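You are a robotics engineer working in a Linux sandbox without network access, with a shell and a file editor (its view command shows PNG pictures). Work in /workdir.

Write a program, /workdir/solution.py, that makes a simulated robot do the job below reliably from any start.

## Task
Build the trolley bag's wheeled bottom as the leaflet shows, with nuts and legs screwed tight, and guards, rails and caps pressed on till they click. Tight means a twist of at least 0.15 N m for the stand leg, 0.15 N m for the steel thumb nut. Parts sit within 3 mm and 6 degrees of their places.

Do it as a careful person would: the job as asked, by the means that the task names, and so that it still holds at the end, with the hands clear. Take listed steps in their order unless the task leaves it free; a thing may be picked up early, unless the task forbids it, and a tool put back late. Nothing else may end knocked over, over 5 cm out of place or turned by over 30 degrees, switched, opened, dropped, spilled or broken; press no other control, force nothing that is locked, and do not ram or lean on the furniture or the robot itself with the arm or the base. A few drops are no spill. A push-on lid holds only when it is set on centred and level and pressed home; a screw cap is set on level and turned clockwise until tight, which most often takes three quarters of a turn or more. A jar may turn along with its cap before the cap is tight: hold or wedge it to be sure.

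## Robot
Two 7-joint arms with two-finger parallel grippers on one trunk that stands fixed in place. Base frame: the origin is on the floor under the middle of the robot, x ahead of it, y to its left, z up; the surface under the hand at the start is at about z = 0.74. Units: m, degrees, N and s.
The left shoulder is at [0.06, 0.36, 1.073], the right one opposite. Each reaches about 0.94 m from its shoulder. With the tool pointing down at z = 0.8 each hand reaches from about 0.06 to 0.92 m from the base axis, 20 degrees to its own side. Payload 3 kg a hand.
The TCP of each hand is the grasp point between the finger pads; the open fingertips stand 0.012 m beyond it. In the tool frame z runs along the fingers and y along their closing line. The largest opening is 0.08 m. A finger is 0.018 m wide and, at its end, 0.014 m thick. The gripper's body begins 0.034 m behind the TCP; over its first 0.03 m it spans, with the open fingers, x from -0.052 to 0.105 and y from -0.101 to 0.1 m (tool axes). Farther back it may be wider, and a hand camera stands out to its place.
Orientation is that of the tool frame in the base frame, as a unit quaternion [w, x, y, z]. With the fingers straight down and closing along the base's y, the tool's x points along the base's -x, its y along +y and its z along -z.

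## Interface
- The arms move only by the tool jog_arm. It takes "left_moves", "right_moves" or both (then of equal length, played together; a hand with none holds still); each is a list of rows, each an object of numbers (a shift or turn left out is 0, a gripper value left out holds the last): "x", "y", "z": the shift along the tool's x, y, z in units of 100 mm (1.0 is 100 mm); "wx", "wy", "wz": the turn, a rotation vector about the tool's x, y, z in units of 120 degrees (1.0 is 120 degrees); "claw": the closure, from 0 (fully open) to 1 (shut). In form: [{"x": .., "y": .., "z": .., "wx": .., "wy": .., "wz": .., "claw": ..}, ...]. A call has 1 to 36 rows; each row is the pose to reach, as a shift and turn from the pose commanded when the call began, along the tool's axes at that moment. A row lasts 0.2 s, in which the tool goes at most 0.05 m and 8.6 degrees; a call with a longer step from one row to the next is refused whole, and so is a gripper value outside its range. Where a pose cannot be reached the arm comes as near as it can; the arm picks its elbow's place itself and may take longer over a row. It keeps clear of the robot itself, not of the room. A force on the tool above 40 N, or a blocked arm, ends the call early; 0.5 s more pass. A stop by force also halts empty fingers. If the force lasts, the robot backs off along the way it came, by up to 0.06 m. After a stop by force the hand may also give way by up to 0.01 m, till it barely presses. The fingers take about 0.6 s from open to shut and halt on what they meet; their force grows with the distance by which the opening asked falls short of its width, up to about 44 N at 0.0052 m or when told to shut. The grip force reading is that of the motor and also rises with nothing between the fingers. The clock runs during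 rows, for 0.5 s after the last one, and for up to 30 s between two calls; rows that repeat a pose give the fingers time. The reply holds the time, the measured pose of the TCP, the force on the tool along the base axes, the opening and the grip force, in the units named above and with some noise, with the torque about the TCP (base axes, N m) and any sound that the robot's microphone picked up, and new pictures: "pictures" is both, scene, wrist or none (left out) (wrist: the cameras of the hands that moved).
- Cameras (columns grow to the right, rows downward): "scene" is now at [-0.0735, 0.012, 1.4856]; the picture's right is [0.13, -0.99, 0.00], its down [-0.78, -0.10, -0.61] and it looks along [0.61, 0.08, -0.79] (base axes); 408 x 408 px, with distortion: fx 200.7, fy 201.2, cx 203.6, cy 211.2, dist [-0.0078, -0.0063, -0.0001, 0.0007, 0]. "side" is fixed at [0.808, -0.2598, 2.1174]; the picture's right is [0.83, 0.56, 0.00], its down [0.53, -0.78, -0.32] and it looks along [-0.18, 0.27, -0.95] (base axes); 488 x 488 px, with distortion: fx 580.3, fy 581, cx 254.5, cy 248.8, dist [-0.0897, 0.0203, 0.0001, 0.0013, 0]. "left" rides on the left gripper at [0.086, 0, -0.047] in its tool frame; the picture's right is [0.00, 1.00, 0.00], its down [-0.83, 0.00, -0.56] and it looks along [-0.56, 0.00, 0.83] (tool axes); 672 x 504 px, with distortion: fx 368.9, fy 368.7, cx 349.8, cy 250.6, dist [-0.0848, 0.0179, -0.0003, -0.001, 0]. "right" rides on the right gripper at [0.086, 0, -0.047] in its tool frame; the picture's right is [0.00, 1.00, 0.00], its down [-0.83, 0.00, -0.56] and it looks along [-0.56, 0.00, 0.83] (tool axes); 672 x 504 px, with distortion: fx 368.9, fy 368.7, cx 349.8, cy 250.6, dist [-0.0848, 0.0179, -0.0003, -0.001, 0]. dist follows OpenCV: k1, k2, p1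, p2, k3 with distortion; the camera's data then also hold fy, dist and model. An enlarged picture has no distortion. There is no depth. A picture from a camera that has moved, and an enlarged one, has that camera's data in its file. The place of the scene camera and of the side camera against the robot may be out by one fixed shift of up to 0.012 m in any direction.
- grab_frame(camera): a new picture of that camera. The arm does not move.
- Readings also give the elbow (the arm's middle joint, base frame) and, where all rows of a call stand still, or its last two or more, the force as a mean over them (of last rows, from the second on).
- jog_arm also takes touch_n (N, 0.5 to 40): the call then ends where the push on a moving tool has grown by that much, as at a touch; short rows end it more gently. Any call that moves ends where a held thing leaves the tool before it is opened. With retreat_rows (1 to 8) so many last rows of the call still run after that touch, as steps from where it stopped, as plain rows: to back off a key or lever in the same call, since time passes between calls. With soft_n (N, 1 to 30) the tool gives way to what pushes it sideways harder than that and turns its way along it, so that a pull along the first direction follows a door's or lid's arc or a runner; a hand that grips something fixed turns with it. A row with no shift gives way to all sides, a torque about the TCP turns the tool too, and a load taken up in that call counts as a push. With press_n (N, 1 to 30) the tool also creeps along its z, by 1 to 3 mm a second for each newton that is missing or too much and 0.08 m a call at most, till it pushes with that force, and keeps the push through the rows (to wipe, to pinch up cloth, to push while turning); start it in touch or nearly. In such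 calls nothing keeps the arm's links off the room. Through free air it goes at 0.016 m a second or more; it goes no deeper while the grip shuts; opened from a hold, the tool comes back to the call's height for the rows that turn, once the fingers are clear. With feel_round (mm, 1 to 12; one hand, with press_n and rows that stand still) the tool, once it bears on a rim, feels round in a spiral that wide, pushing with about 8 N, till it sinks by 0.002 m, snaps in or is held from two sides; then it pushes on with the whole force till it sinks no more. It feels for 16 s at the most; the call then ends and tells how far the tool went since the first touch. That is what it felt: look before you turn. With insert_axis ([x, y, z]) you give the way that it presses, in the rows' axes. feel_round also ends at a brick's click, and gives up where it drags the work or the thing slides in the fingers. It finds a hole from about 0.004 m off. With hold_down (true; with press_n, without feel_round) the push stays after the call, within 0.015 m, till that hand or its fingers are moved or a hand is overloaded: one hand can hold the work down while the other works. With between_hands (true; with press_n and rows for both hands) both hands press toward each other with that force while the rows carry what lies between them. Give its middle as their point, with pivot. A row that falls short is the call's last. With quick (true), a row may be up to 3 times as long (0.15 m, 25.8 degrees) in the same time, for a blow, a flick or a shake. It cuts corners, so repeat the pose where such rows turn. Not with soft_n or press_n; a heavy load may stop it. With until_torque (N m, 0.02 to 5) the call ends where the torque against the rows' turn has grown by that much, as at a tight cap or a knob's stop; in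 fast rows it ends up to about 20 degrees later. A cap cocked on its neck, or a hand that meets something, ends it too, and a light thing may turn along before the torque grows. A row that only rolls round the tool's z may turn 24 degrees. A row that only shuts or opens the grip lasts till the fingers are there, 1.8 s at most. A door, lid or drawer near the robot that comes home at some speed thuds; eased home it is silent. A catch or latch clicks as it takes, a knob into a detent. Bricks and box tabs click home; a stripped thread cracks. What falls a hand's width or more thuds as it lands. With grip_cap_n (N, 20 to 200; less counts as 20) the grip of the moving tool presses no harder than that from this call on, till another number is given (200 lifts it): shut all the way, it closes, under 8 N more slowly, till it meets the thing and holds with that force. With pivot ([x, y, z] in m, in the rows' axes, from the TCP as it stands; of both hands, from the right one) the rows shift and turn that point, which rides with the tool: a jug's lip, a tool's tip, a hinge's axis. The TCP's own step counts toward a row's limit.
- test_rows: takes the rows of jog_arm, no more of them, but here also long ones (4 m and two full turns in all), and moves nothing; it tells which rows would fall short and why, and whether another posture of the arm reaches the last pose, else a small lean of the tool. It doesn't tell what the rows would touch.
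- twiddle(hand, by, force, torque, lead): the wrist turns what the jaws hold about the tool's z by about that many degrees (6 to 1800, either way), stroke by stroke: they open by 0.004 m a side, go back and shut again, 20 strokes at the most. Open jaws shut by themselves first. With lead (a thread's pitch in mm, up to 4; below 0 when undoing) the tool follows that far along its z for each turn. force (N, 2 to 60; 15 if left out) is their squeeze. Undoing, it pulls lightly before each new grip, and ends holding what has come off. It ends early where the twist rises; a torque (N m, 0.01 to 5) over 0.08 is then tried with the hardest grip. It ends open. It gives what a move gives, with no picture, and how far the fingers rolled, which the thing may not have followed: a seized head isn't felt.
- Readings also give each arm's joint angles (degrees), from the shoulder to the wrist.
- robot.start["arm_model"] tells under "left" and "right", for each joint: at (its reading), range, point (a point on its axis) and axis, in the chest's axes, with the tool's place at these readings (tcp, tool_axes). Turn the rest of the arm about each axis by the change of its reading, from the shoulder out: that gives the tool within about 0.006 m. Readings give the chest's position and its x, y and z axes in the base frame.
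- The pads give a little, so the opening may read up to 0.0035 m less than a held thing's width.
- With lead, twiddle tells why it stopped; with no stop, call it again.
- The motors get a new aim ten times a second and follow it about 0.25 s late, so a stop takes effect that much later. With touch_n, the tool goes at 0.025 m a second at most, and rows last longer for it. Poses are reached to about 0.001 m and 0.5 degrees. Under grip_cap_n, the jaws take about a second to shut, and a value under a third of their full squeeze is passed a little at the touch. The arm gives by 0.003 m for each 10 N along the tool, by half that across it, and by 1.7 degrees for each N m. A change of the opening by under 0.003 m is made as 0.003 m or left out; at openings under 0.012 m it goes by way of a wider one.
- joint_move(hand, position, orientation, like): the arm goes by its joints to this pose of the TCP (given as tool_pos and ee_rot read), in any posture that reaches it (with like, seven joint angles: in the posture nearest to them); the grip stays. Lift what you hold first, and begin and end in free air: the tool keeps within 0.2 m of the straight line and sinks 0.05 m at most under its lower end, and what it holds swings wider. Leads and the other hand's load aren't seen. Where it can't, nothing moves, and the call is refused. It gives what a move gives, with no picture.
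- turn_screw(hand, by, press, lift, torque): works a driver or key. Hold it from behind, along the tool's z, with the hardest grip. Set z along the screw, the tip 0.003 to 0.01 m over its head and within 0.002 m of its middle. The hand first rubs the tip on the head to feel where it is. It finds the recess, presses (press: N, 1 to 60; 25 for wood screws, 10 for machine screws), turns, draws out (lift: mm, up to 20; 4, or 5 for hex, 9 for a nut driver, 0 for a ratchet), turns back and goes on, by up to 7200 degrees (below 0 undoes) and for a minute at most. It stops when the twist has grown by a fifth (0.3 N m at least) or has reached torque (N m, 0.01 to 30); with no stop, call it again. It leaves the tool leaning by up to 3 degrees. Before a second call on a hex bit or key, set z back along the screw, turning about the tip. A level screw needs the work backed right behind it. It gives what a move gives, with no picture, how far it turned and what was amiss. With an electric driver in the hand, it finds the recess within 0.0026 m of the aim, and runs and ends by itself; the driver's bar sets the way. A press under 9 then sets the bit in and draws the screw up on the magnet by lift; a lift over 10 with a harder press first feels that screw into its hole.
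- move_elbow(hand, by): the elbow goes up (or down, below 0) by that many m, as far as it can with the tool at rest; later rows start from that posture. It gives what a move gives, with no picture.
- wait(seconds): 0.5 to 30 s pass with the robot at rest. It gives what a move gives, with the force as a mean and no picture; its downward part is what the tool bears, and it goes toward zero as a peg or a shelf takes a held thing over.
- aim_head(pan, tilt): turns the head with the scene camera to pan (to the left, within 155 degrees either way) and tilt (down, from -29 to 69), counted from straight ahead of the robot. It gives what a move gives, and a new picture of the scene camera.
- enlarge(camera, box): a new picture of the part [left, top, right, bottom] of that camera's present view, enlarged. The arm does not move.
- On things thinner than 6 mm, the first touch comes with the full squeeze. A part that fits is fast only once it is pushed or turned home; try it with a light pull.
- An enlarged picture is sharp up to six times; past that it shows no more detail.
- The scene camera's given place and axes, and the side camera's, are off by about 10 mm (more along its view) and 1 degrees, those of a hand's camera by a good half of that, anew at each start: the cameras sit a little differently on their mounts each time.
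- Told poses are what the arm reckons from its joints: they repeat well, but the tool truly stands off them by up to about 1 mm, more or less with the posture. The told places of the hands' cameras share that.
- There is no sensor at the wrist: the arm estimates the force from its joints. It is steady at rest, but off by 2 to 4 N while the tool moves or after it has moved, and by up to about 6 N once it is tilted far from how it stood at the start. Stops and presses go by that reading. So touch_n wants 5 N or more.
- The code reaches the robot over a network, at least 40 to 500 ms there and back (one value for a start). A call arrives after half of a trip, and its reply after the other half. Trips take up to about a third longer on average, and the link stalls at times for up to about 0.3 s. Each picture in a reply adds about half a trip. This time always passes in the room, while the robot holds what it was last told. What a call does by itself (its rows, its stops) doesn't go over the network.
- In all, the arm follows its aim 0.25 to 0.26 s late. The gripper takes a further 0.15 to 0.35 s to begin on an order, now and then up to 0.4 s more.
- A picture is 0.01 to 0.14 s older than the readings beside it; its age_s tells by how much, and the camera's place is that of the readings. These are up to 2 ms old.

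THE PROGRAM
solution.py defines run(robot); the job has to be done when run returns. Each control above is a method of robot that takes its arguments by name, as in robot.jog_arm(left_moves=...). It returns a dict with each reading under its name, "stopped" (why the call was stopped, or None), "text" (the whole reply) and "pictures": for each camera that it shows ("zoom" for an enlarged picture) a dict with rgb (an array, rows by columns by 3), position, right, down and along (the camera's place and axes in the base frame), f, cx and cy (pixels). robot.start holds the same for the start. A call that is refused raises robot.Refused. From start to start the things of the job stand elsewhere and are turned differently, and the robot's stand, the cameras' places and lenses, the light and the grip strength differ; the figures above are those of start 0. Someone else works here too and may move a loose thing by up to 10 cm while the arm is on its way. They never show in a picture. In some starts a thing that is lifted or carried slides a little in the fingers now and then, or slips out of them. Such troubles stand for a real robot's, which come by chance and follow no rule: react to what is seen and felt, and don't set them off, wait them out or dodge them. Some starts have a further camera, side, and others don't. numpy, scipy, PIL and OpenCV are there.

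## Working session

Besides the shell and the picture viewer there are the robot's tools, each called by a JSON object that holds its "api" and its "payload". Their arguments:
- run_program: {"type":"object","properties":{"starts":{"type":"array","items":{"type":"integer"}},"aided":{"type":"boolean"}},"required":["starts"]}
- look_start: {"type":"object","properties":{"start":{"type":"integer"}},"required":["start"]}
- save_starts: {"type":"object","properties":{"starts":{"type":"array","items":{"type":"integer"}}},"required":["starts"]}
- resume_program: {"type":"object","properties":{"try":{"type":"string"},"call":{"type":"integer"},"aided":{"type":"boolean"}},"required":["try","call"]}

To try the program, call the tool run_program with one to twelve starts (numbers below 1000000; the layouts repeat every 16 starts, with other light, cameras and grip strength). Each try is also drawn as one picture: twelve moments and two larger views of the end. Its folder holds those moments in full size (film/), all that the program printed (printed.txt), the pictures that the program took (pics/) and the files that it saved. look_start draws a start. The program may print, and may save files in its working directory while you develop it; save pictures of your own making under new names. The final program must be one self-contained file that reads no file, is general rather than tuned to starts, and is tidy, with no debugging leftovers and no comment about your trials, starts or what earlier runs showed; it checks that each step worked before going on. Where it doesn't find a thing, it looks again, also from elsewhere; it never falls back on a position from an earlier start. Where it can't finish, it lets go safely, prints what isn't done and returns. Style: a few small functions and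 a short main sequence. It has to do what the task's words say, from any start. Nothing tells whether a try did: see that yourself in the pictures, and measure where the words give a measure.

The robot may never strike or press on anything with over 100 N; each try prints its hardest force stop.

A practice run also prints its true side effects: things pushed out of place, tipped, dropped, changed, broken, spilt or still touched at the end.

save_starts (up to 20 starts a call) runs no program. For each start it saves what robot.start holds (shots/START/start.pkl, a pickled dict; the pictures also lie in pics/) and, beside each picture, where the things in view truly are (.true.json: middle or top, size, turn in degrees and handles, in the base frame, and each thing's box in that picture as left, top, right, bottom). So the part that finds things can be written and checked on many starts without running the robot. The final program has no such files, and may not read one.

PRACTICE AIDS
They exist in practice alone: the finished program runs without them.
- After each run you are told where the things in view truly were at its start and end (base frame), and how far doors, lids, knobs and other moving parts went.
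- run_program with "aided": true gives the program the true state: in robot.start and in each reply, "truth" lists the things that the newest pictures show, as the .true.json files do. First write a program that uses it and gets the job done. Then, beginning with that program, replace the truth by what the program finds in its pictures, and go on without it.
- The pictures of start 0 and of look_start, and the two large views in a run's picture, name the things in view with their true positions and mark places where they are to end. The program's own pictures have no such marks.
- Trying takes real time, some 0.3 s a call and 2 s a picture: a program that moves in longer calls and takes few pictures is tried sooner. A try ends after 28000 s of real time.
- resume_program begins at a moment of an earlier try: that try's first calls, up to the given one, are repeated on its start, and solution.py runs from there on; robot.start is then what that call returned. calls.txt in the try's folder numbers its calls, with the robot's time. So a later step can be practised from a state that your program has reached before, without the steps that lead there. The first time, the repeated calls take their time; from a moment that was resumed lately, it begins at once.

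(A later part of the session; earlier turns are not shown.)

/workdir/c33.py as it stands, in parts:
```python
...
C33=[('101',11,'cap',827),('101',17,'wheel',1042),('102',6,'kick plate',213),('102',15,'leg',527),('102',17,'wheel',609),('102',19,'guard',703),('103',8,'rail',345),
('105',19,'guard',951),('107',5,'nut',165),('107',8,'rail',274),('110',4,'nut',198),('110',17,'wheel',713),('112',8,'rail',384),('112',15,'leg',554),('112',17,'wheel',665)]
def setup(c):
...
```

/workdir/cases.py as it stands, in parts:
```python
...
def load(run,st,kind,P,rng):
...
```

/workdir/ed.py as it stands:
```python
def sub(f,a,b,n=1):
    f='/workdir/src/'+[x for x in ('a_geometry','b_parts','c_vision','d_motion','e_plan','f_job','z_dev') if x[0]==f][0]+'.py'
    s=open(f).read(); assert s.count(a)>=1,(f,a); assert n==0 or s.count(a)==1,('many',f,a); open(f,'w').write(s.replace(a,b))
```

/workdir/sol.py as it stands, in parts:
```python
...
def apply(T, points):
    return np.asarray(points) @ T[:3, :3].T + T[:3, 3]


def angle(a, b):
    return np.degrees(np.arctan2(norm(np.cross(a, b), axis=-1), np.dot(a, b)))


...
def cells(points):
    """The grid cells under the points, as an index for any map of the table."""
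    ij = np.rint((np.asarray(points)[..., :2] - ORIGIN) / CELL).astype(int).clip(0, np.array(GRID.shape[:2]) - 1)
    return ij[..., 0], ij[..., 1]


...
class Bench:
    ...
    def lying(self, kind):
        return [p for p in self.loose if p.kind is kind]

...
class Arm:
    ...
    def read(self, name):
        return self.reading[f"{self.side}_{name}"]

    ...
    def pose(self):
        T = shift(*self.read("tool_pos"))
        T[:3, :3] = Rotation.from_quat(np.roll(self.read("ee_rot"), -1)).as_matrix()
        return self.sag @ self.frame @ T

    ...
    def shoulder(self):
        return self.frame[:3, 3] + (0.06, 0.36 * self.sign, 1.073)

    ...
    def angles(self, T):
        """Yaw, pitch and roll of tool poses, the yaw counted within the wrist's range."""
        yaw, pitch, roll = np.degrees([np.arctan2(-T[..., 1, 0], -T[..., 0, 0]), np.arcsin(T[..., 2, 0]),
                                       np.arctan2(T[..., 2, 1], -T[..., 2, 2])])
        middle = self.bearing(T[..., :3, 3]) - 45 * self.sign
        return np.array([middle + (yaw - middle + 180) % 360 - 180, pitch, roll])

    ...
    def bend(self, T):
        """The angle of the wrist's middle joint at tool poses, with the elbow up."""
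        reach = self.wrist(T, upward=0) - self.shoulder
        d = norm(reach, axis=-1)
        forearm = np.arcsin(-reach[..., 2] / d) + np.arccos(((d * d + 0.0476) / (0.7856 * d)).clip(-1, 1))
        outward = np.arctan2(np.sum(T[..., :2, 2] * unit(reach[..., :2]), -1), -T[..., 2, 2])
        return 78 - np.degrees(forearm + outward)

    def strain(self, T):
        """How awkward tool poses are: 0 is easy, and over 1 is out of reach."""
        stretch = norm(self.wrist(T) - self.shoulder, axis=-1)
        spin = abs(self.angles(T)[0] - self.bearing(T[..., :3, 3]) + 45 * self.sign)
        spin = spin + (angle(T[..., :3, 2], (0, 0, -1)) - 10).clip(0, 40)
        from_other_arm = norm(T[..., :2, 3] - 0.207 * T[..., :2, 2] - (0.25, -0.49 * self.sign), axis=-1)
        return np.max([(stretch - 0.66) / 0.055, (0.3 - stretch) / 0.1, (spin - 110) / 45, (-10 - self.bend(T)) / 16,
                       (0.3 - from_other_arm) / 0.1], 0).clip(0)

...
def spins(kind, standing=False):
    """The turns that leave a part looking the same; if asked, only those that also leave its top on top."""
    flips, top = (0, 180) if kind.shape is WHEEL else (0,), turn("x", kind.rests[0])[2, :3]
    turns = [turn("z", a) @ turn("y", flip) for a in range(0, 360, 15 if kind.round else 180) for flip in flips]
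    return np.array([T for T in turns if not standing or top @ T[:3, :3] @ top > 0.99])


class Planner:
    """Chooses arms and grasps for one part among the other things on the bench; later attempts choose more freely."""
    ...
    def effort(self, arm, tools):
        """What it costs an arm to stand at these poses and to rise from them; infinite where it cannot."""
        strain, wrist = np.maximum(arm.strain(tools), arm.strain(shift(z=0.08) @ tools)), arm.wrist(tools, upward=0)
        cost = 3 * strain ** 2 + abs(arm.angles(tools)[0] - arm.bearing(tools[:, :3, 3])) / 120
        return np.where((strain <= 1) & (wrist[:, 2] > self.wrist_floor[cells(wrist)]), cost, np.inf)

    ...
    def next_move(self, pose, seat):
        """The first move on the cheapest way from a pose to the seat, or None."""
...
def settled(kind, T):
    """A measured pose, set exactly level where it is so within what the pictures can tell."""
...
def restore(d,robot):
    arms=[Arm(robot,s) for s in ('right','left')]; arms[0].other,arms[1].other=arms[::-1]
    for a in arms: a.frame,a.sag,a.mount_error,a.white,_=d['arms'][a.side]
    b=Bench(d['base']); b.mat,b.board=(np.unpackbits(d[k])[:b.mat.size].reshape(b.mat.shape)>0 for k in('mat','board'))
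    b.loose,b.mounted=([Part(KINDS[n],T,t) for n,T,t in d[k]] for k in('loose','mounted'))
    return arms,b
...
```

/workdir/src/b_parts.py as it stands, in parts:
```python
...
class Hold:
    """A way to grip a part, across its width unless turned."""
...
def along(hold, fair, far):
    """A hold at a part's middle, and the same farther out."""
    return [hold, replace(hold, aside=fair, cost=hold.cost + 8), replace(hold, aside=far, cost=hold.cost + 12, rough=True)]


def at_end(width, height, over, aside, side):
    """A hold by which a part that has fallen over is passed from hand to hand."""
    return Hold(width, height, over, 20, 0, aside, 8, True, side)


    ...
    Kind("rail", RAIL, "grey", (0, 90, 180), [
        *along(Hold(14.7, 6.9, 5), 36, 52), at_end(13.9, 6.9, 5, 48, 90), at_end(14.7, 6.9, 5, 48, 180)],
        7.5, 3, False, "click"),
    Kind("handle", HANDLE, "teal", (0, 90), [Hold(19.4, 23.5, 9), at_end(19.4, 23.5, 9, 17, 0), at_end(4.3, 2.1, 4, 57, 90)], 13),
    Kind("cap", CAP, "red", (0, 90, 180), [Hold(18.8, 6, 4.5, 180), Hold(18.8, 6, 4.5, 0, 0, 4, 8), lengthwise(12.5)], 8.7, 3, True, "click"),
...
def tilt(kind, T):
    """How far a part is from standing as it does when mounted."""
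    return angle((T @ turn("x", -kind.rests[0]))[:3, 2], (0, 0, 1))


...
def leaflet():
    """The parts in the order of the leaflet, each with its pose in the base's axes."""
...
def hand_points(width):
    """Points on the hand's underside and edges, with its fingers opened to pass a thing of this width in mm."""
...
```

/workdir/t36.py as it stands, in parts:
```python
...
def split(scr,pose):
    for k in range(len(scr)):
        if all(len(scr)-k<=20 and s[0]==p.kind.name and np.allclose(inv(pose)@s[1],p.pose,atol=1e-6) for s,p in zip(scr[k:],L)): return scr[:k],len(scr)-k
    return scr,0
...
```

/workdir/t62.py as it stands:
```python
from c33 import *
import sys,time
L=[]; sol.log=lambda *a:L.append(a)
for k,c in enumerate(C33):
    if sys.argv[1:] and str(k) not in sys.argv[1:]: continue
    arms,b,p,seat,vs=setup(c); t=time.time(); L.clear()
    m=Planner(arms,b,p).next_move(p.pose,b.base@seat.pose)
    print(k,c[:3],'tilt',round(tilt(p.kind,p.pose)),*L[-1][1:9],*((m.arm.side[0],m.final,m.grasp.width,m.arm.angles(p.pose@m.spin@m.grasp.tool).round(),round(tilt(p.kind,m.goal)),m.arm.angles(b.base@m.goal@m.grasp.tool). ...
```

```bash
cd /workdir; awk '/^   \. /&&$2<6704&&$3=="r"{l=$0} END{print l}' runs/033_start105/log.txt | cut -c1-200; awk '/^   \. /&&$2<7080&&$3=="l"{l=$0} END{print l}' runs/033_start105/log.txt | cut -c1-200; grep -h "would meet" runs/0[23]*/log.txt | awk '{print $3,$5,$6,$7,$8,$9,$10,$11,$12,$13}' | sed 's/\] \[[^[]*$//' | cut -c1-60 | sort | uniq | head -40; grep -h "out of reach" runs/02[2-5]*/log.txt runs/033*/log.txt | grep -o "(row [0-9]*: [a-z ]*" | sed 's/row [0-9]*//' | sort | uniq -c
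```

```text
   . 6627.4 r 15  [ 360.  -560.3  999. ] [-20.2   0.1   0.3] [0.1, -0.6, -2.3] 0.06 0.0798 J -40 -28 6 158 4 50 -17 E 1.39
   . 7063.5 l 12  [ 360.5  558.9 1002. ] [20.   0.1  0.2] [1.5, 1.0, -0.5] 0.11 0.079 J -42 -29 9 158 5 50 -18 E 1.39
335. [ 0. -0. 0.] stretch 0.141 bearing -8 10
335. [ 0. -15. 0.] stretch 0.142 bearing -8 10
335. [ 0. -15. 0.] stretch 0.154 bearing -7 10
335. [-90. -0. 0.] stretch 0.141 bearing -8 17 left
335. [60. -0. 0.] stretch 0.141 bearing -8 10 left
l [ 366.8 -143.5 907.5] [-156.4 52.4 -0.3
l [ 366.9 -143.4 907.7] [-156.3 52.4 -0.2
l [ 367. -140.5 907. ] [-155.7 52.3 -0.3
l [ 367.1 -140.6 908. ] [-155.4 52.3 -0.1
l [ 380. -195. 894.] [-170.9 52.2 0.2
l [ 380. -195.1 894.2] [-170.9 52.2 0.2
l [ 381.3 -195.8 896.2] [-171.3 52.3 -0.2
l [ 381.3 -195.9 895. ] [-171.4 52.3 -0.3
l [425.2 141.1 945.3] [ 4.7 -41.7 -0.4
r [ 381.8 18.5 1030.5] [49. 25.2 -0.1
r [ 406.8 49.3 1031.1] [48.2 24.9 -0.1
r [293.4 291.8 816.8] [132.1 -5.9 -12.9
r [293.5 291.6 817.8] [132.1 -5.9 -12.9
r [295. 288.2 819.4] [130.7 -5.9 -12.9
r [295.1 288. 819.5] [130.8 -5.8 -12.9
r [321. -13.1 882.5] [82.1 3.7 -5.5
r [321. -13.2 882.2] [82.1 3.7 -5.5
r [321.1 -13.8 882.6] [82.2 3.8 -5.4
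r [323.8 18.6 924.7] [38.5 2.2 0.4
r [323.9 -13.8 882.5] [ 6.5 -3.6 -5.8
r [324.3 18.3 924.7] [38.5 2.3 0.4
r [324.6 22.3 923.9] [38.5 1.9 0.1
r [324.7 -13.9 882.3] [ 6.4 -3.7 -5.6
r [324.8 8.9 915.2] [41.4 1.4 -0.5
r [324.9 8.9 915.2] [41.4 1.4 -0.5
r [326. -4.9 927.3] [36. 1.7 0.2
r [326.1 -5.6 921.6] [36. 2.2 -0.1
r [326.3 -5.5 921.2] [36.1 2.4 -0.2
r [326.4 -17.9 884.3] [ 7.1 -3.5 -5.9
r [326.4 18.1 922.4] [38.2 2.1 -0. 
r [326.8 -5.8 921.2] [36. 2.2 -0.1
r [327.1 -18.1 884.5] [ 7.1 -3.6 -5.6
r [327.6 -5.4 925.4] [35.9 2. 0.2
r [353.6 -2. 898.7] [11.8 0.2 -4.6
r [358. 6. 900.7] [12.9 1.1 -4.6
     78 (: joint 
     13 (: the arm is stretched
     87 (: the arm would meet the other arm
      1 (: the arm would meet the robot
```

```bash
cd /workdir; grep -c "would meet" runs/0*/log.txt | grep -v ":0" | xargs; grep -h "would meet" runs/02[4-5]*/log.txt runs/033*/log.txt | grep "^   \." | sed 's/\[[^]]*\] [-0-9.]* 0\.[0-9]* J/J/' | cut -c6-110 | awk '{k=int($4/20)" "int($5/20)" "int($6/20); if(!(k in s)){s[k]=1; print}}' | head -30
```

```text
runs/022_start18/log.txt:1 runs/022_start25/log.txt:35 runs/023_start25/log.txt:5 runs/024_start42/log.txt:24 runs/025_start9/log.txt:4 runs/033_start105/log.txt:24
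1662.8 r 20  [393.7 279.5 878.3] [132.6  41.7   0.1] J 104 93 -90 54 51 94 -83 E 1.06 right hand out of r
1664.5 r 21  [391.5 222.1 886.6] [122.1  38.6   0.1] J 112 98 -97 71 61 99 -85 E 1.04 right hand out of r
1683.7 r 21  [391.8 212.1 889.3] [120.3  38.3  -0.2] J 113 99 -98 73 62 100 -85 E 1.04 right hand out of 
1805.0 r 18  [397.4 278.6 850.3] [132.8  39.2   0.2] J 55 66 31 55 -60 94 -45 E 1.14 right hand out of re
1818.7 r 7  [394.5 246.3 855. ] [126.5  41.6   0.1] J 52 62 33 62 -59 97 -38 E 1.16 right hand out of rea
4644.1 r 5  [293.4 291.8 816.8] [132.1  -5.9 -12.9] J -93 -42 163 104 23 23 -76 E 1.26 right hand out of 
6704.8 l 8  [ 381.3 -195.9  895. ] [-171.4   52.3   -0.3] J 40 35 35 109 -84 70 -47 E 1.29 left hand out 
6720.5 l 15  [ 366.9 -143.4  907.7] [-156.3   52.4   -0.2] J 37 32 39 113 -74 80 -40 E 1.31 left hand out
7229.7 r 17  [369.1 199.7 891.3] [171.4  44.5  -0.4] J -62 -43 127 115 -21 32 -79 E 1.27 right hand out o
```

```bash
cd /workdir; cat > edit1.py <<'E'
from ed import sub
sub('b','''        *along(Hold(14.7, 6.9, 5), 36, 52), at_end(13.9, 6.9, 5, 48, 90), at_end(14.7, 6.9, 5, 48, 180)],
        7.5, 3, False, "click"),''','''        *along(Hold(14.7, 6.9, 5), 36, 52),
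        *(fallen(width, 6.9, 5, x, side) for width, side in ((13.9, 90), (14.7, 180)) for x in (0, 25, 48))],
        7.5, 3, False, "click"),''')
s=open('src/b_parts.py').read().replace('at_end(','fallen(').replace('"""A hold by which a part that has fallen over is passed from hand to hand."""','"""A hold by which a part that has fallen over is moved, or passed from hand to hand."""'); open('src/b_parts.py','w').write(s)
sub('d','''        return np.max([(stretch - 0.66) / 0.055, (0.3 - stretch) / 0.1, (spin - 110) / 45, (-10 - self.bend(T)) / 16,
                       (0.3 - from_other_arm) / 0.1], 0).clip(0)''','''        from_other_shoulder = norm(T[..., :2, 3] - self.other.shoulder[:2], axis=-1)
        return np.max([(stretch - 0.66) / 0.055, (0.3 - stretch) / 0.1, (spin - 110) / 45, (-10 - self.bend(T)) / 16,
                       (0.3 - from_other_arm) / 0.1, (0.43 - from_other_shoulder) / 0.05], 0).clip(0)''')
E
python3 edit1.py; python3 build.py; python3 t62.py 6 7 9
cat > t63.py <<'E'
from c33 import *
import sys
for k in map(int,sys.argv[1:]):
    arms,b,p,seat,vs=setup(C33[k]); P=Planner(arms,b,p); H=P.margins[0][0]; out=[]
    for g in P.grasps:
        for s in spins(p.kind):
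            t=p.pose@s@g.tool
            if angle(t[:3,2],(0,0,-1))<64 and abs(t[2,1])<.62:
                q=apply(t,hand_points(g.width)); d=q[:,2]-H[cells(q)]; i=d.argmin()
                out.append((round(d[i]*1e3,1),int((d<.0006).sum()),g.width,(hand_points(g.width)[i]*1e3).round().tolist(),arms[0].angles(t).round().tolist(),(g.tool[:3,3]*1e3).round().tolist(),[round(float(P.effort(a,t[None])[0]),1) for a in arms]))
    print(k); [print('  ',*o) for o in sorted(out,key=lambda o:-o[0])[:4]]
E
python3 t63.py 3 5 6 9
```

```text
6 ('103', 8, 'rail') tilt 98 70.7 direct inf start 15.5 finish 2.2 82 l False 13.9 [27.  4. -5.] 0 [43.  0. 93.] [-148.   50.  -28.] 14.7 5
7 ('105', 19, 'guard') tilt 90 36.4 direct inf start 5.2 finish 0.3 322 l False 72 [15.  0.  0.] 90 [-30.  -0.   0.] [-144.  -52.   -2.] None 5
9 ('107', 8, 'rail') tilt 92 inf direct inf start inf finish 1.9 0 2
3
   -2.0 12 26.6 [4.0, -28.0, 12.0] [-47.0, 22.0, -0.0] [-10.0, 0.0, 36.0] [inf, 0.3]
   -2.0 12 26.6 [-4.0, 28.0, 12.0] [133.0, -22.0, 0.0] [10.0, 0.0, 36.0] [inf, inf]
   -2.9 2 26.6 [-15.0, 71.0, -34.0] [-47.0, 42.0, -0.0] [-8.0, 0.0, 43.0] [inf, 0.4]
   -3.6 23 26.6 [-0.0, -31.0, 12.0] [-47.0, 12.0, -0.0] [-10.0, 0.0, 31.0] [3.6, 0.3]
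5
   -6.5 26 72 [-54.0, -19.0, -41.0] [87.0, 59.0, 0.0] [0.0, 27.0, 11.0] [inf, inf]
   -6.7 20 72 [-0.0, -54.0, 12.0] [87.0, 49.0, 0.0] [0.0, 25.0, 14.0] [inf, inf]
   -6.9 24 72 [-0.0, -54.0, 12.0] [87.0, 39.0, 0.0] [0.0, 23.0, 15.0] [inf, inf]
   -7.5 23 72 [-0.0, -54.0, 12.0] [87.0, 49.0, 0.0] [0.0, 24.0, 13.0] [inf, inf]
6
   10.0 0 13.9 [-9.0, 24.0, 12.0] [27.0, 4.0, -5.0] [48.0, -15.0, 6.0] [inf, inf]
   9.0 0 13.9 [-9.0, 24.0, 12.0] [27.0, 4.0, -8.0] [48.0, -16.0, 7.0] [inf, inf]
   5.4 0 13.9 [-9.0, 24.0, 12.0] [27.0, 4.0, -5.0] [48.0, -11.0, 6.0] [inf, inf]
   5.2 0 13.9 [-15.0, 103.0, -34.0] [27.0, 4.0, -5.0] [-0.0, -15.0, 6.0] [1.0, 1.8]
9
   -10.5 22 13.9 [9.0, -24.0, -4.0] [-95.0, -20.0, 2.0] [49.0, 8.0, 7.0] [inf, 1.6]
   -10.5 17 13.9 [-9.0, 24.0, -4.0] [85.0, 20.0, -2.0] [-49.0, -8.0, 7.0] [0.6, inf]
   -14.2 26 13.9 [9.0, -24.0, 0.0] [-94.0, -0.0, 5.0] [48.0, 7.0, 7.0] [inf, inf]
   -14.2 26 13.9 [-9.0, 24.0, 0.0] [86.0, 0.0, -5.0] [-48.0, -7.0, 7.0] [0.6, inf]
```

```bash
cd /workdir; cat > t64.py <<'E'
from cases import *
import sys,time
L=[]; sol.log=lambda *a:L.append(a)
for run in sys.argv[1].split(','):
  for st in map(int,sys.argv[2].split(',')):
    arms,b=restore(pickle.load(open(f'runs/{run}/state_{st}.pkl','rb')),R); seat=leaflet()[st]
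    for p in b.lying(seat.kind)[:1]:
        p.pose=settled(p.kind,p.pose); t=time.time(); m=Planner(arms,b,p).next_move(p.pose,b.base@seat.pose)
        print(run[4:],st,p.kind.name,'tilt',round(tilt(p.kind,p.pose)),*L[-1][1:9],*((m.arm.side[0],m.final,m.grasp.width,m.grasp.cost,m.arm.angles(p.pose@m.spin@m.grasp.tool).round(),m.arm.angles(b.base@m.goal@m.grasp.tool).round(),m.stroke) if m else ()),round(time.time()-t),flush=True)
E
python3 t64.py 024_start41,024_start38,024_start34,024_start35 2,10,14,16,17
```

```text
start41 2 nut tilt 14 13.9 direct 13.9 start 1.9 finish 4.9 0 r True 24.6 2.4 [-45. -14.  -0.] [30. -0.  0.] 60 0
start41 10 cap tilt 0 2.8 direct 2.8 start 1.0 finish 1.8 0 r True 18.8 0 [30. -0.  0.] [91. -0.  0.] 0 0
start41 14 leg tilt 90 22.3 direct inf start 0.4 finish 1.9 245 l False 26.6 2.4 [-35. -29. -17.] [-75.  60.   0.] 0 2
start41 16 wheel tilt 0 0.3 direct 0.3 start 0.1 finish 0.2 0 l True 20.8 0 [ 0. -0.  0.] [ 0. -0.  0.] 0 0
start41 17 wheel tilt 0 0.4 direct 0.4 start 0.1 finish 0.3 0 l True 20.8 0 [-0. -0.  0.] [ 0. -0.  0.] 0 0
start38 2 nut tilt 15 36.7 direct inf start 21.3 finish 5.3 498 r False 24.6 15 [45. 13. -8.] [45. -0.  0.] 0 3
start38 10 cap tilt 0 2.1 direct 2.1 start 0.0 finish 2.1 0 l True 18.8 0 [-46.  -0.   0.] [-88.  -0.   0.] 0 0
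start38 14 leg tilt 94 31.0 direct inf start 0.9 finish 1.9 60 l False 26.6 0 [-71.   4.  -0.] [-178.   -0.   -0.] 0 1
start38 16 wheel tilt 0 0.1 direct 0.1 start 0.0 finish 0.1 0 l True 20.8 0 [-1. -0.  0.] [ 2. -0.  0.] 0 0
start38 17 wheel tilt 0 2.6 direct 2.6 start 0.4 finish 1.7 0 l True 20.8 0 [ -0. -10.   0.] [ -0. -10.   0.] 0 0
start34 2 nut tilt 0 6.0 direct 6.0 start 0.9 finish 4.9 0 r True 24.6 0 [18. -0.  0.] [30. -0.  0.] 60 0
start34 10 cap tilt 0 0.3 direct 0.3 start 0.0 finish 0.3 0 r True 18.8 0 [30. -0.  0.] [75. -0.  0.] 0 0
start34 14 leg tilt 92 21.5 direct inf start 1.5 finish 1.9 200 l False 26.6 0 [ 44. -32.   0.] [-90.  60.   0.] 0 2
start34 16 wheel tilt 0 0.2 direct 0.2 start 0.1 finish 0.1 0 l True 20.8 0 [-1. -0.  0.] [-17.  -0.   0.] 0 0
start34 17 wheel tilt 0 0.5 direct 0.5 start 0.1 finish 0.2 0 l True 20.8 0 [ 0. -0.  0.] [-0. -0.  0.] 0 0
start35 2 nut tilt 15 19.2 direct 19.2 start 1.0 finish 7.3 546 r True 24.6 1.2000000000000002 [77.  5. -0.] [ 30. -10.   0.] 45 4
start35 10 cap tilt 0 0.4 direct 0.4 start 0.0 finish 0.4 0 r True 18.8 0 [16. -0.  0.] [89. -0.  0.] 0 0
start35 14 leg tilt 90 18.6 direct inf start 0.7 finish 1.9 266 l False 26.6 0 [-93. -30.   0.] [-1. 60.  0.] 0 3
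start35 16 wheel tilt 0 0.3 direct 0.3 start 0.1 finish 0.2 0 l True 20.8 0 [-0. -0.  0.] [-1. -0.  0.] 0 0
start35 17 wheel tilt 0 0.4 direct 0.4 start 0.1 finish 0.2 0 l True 20.8 0 [-0. -0.  0.] [-1. -0.  0.] 0 0
```

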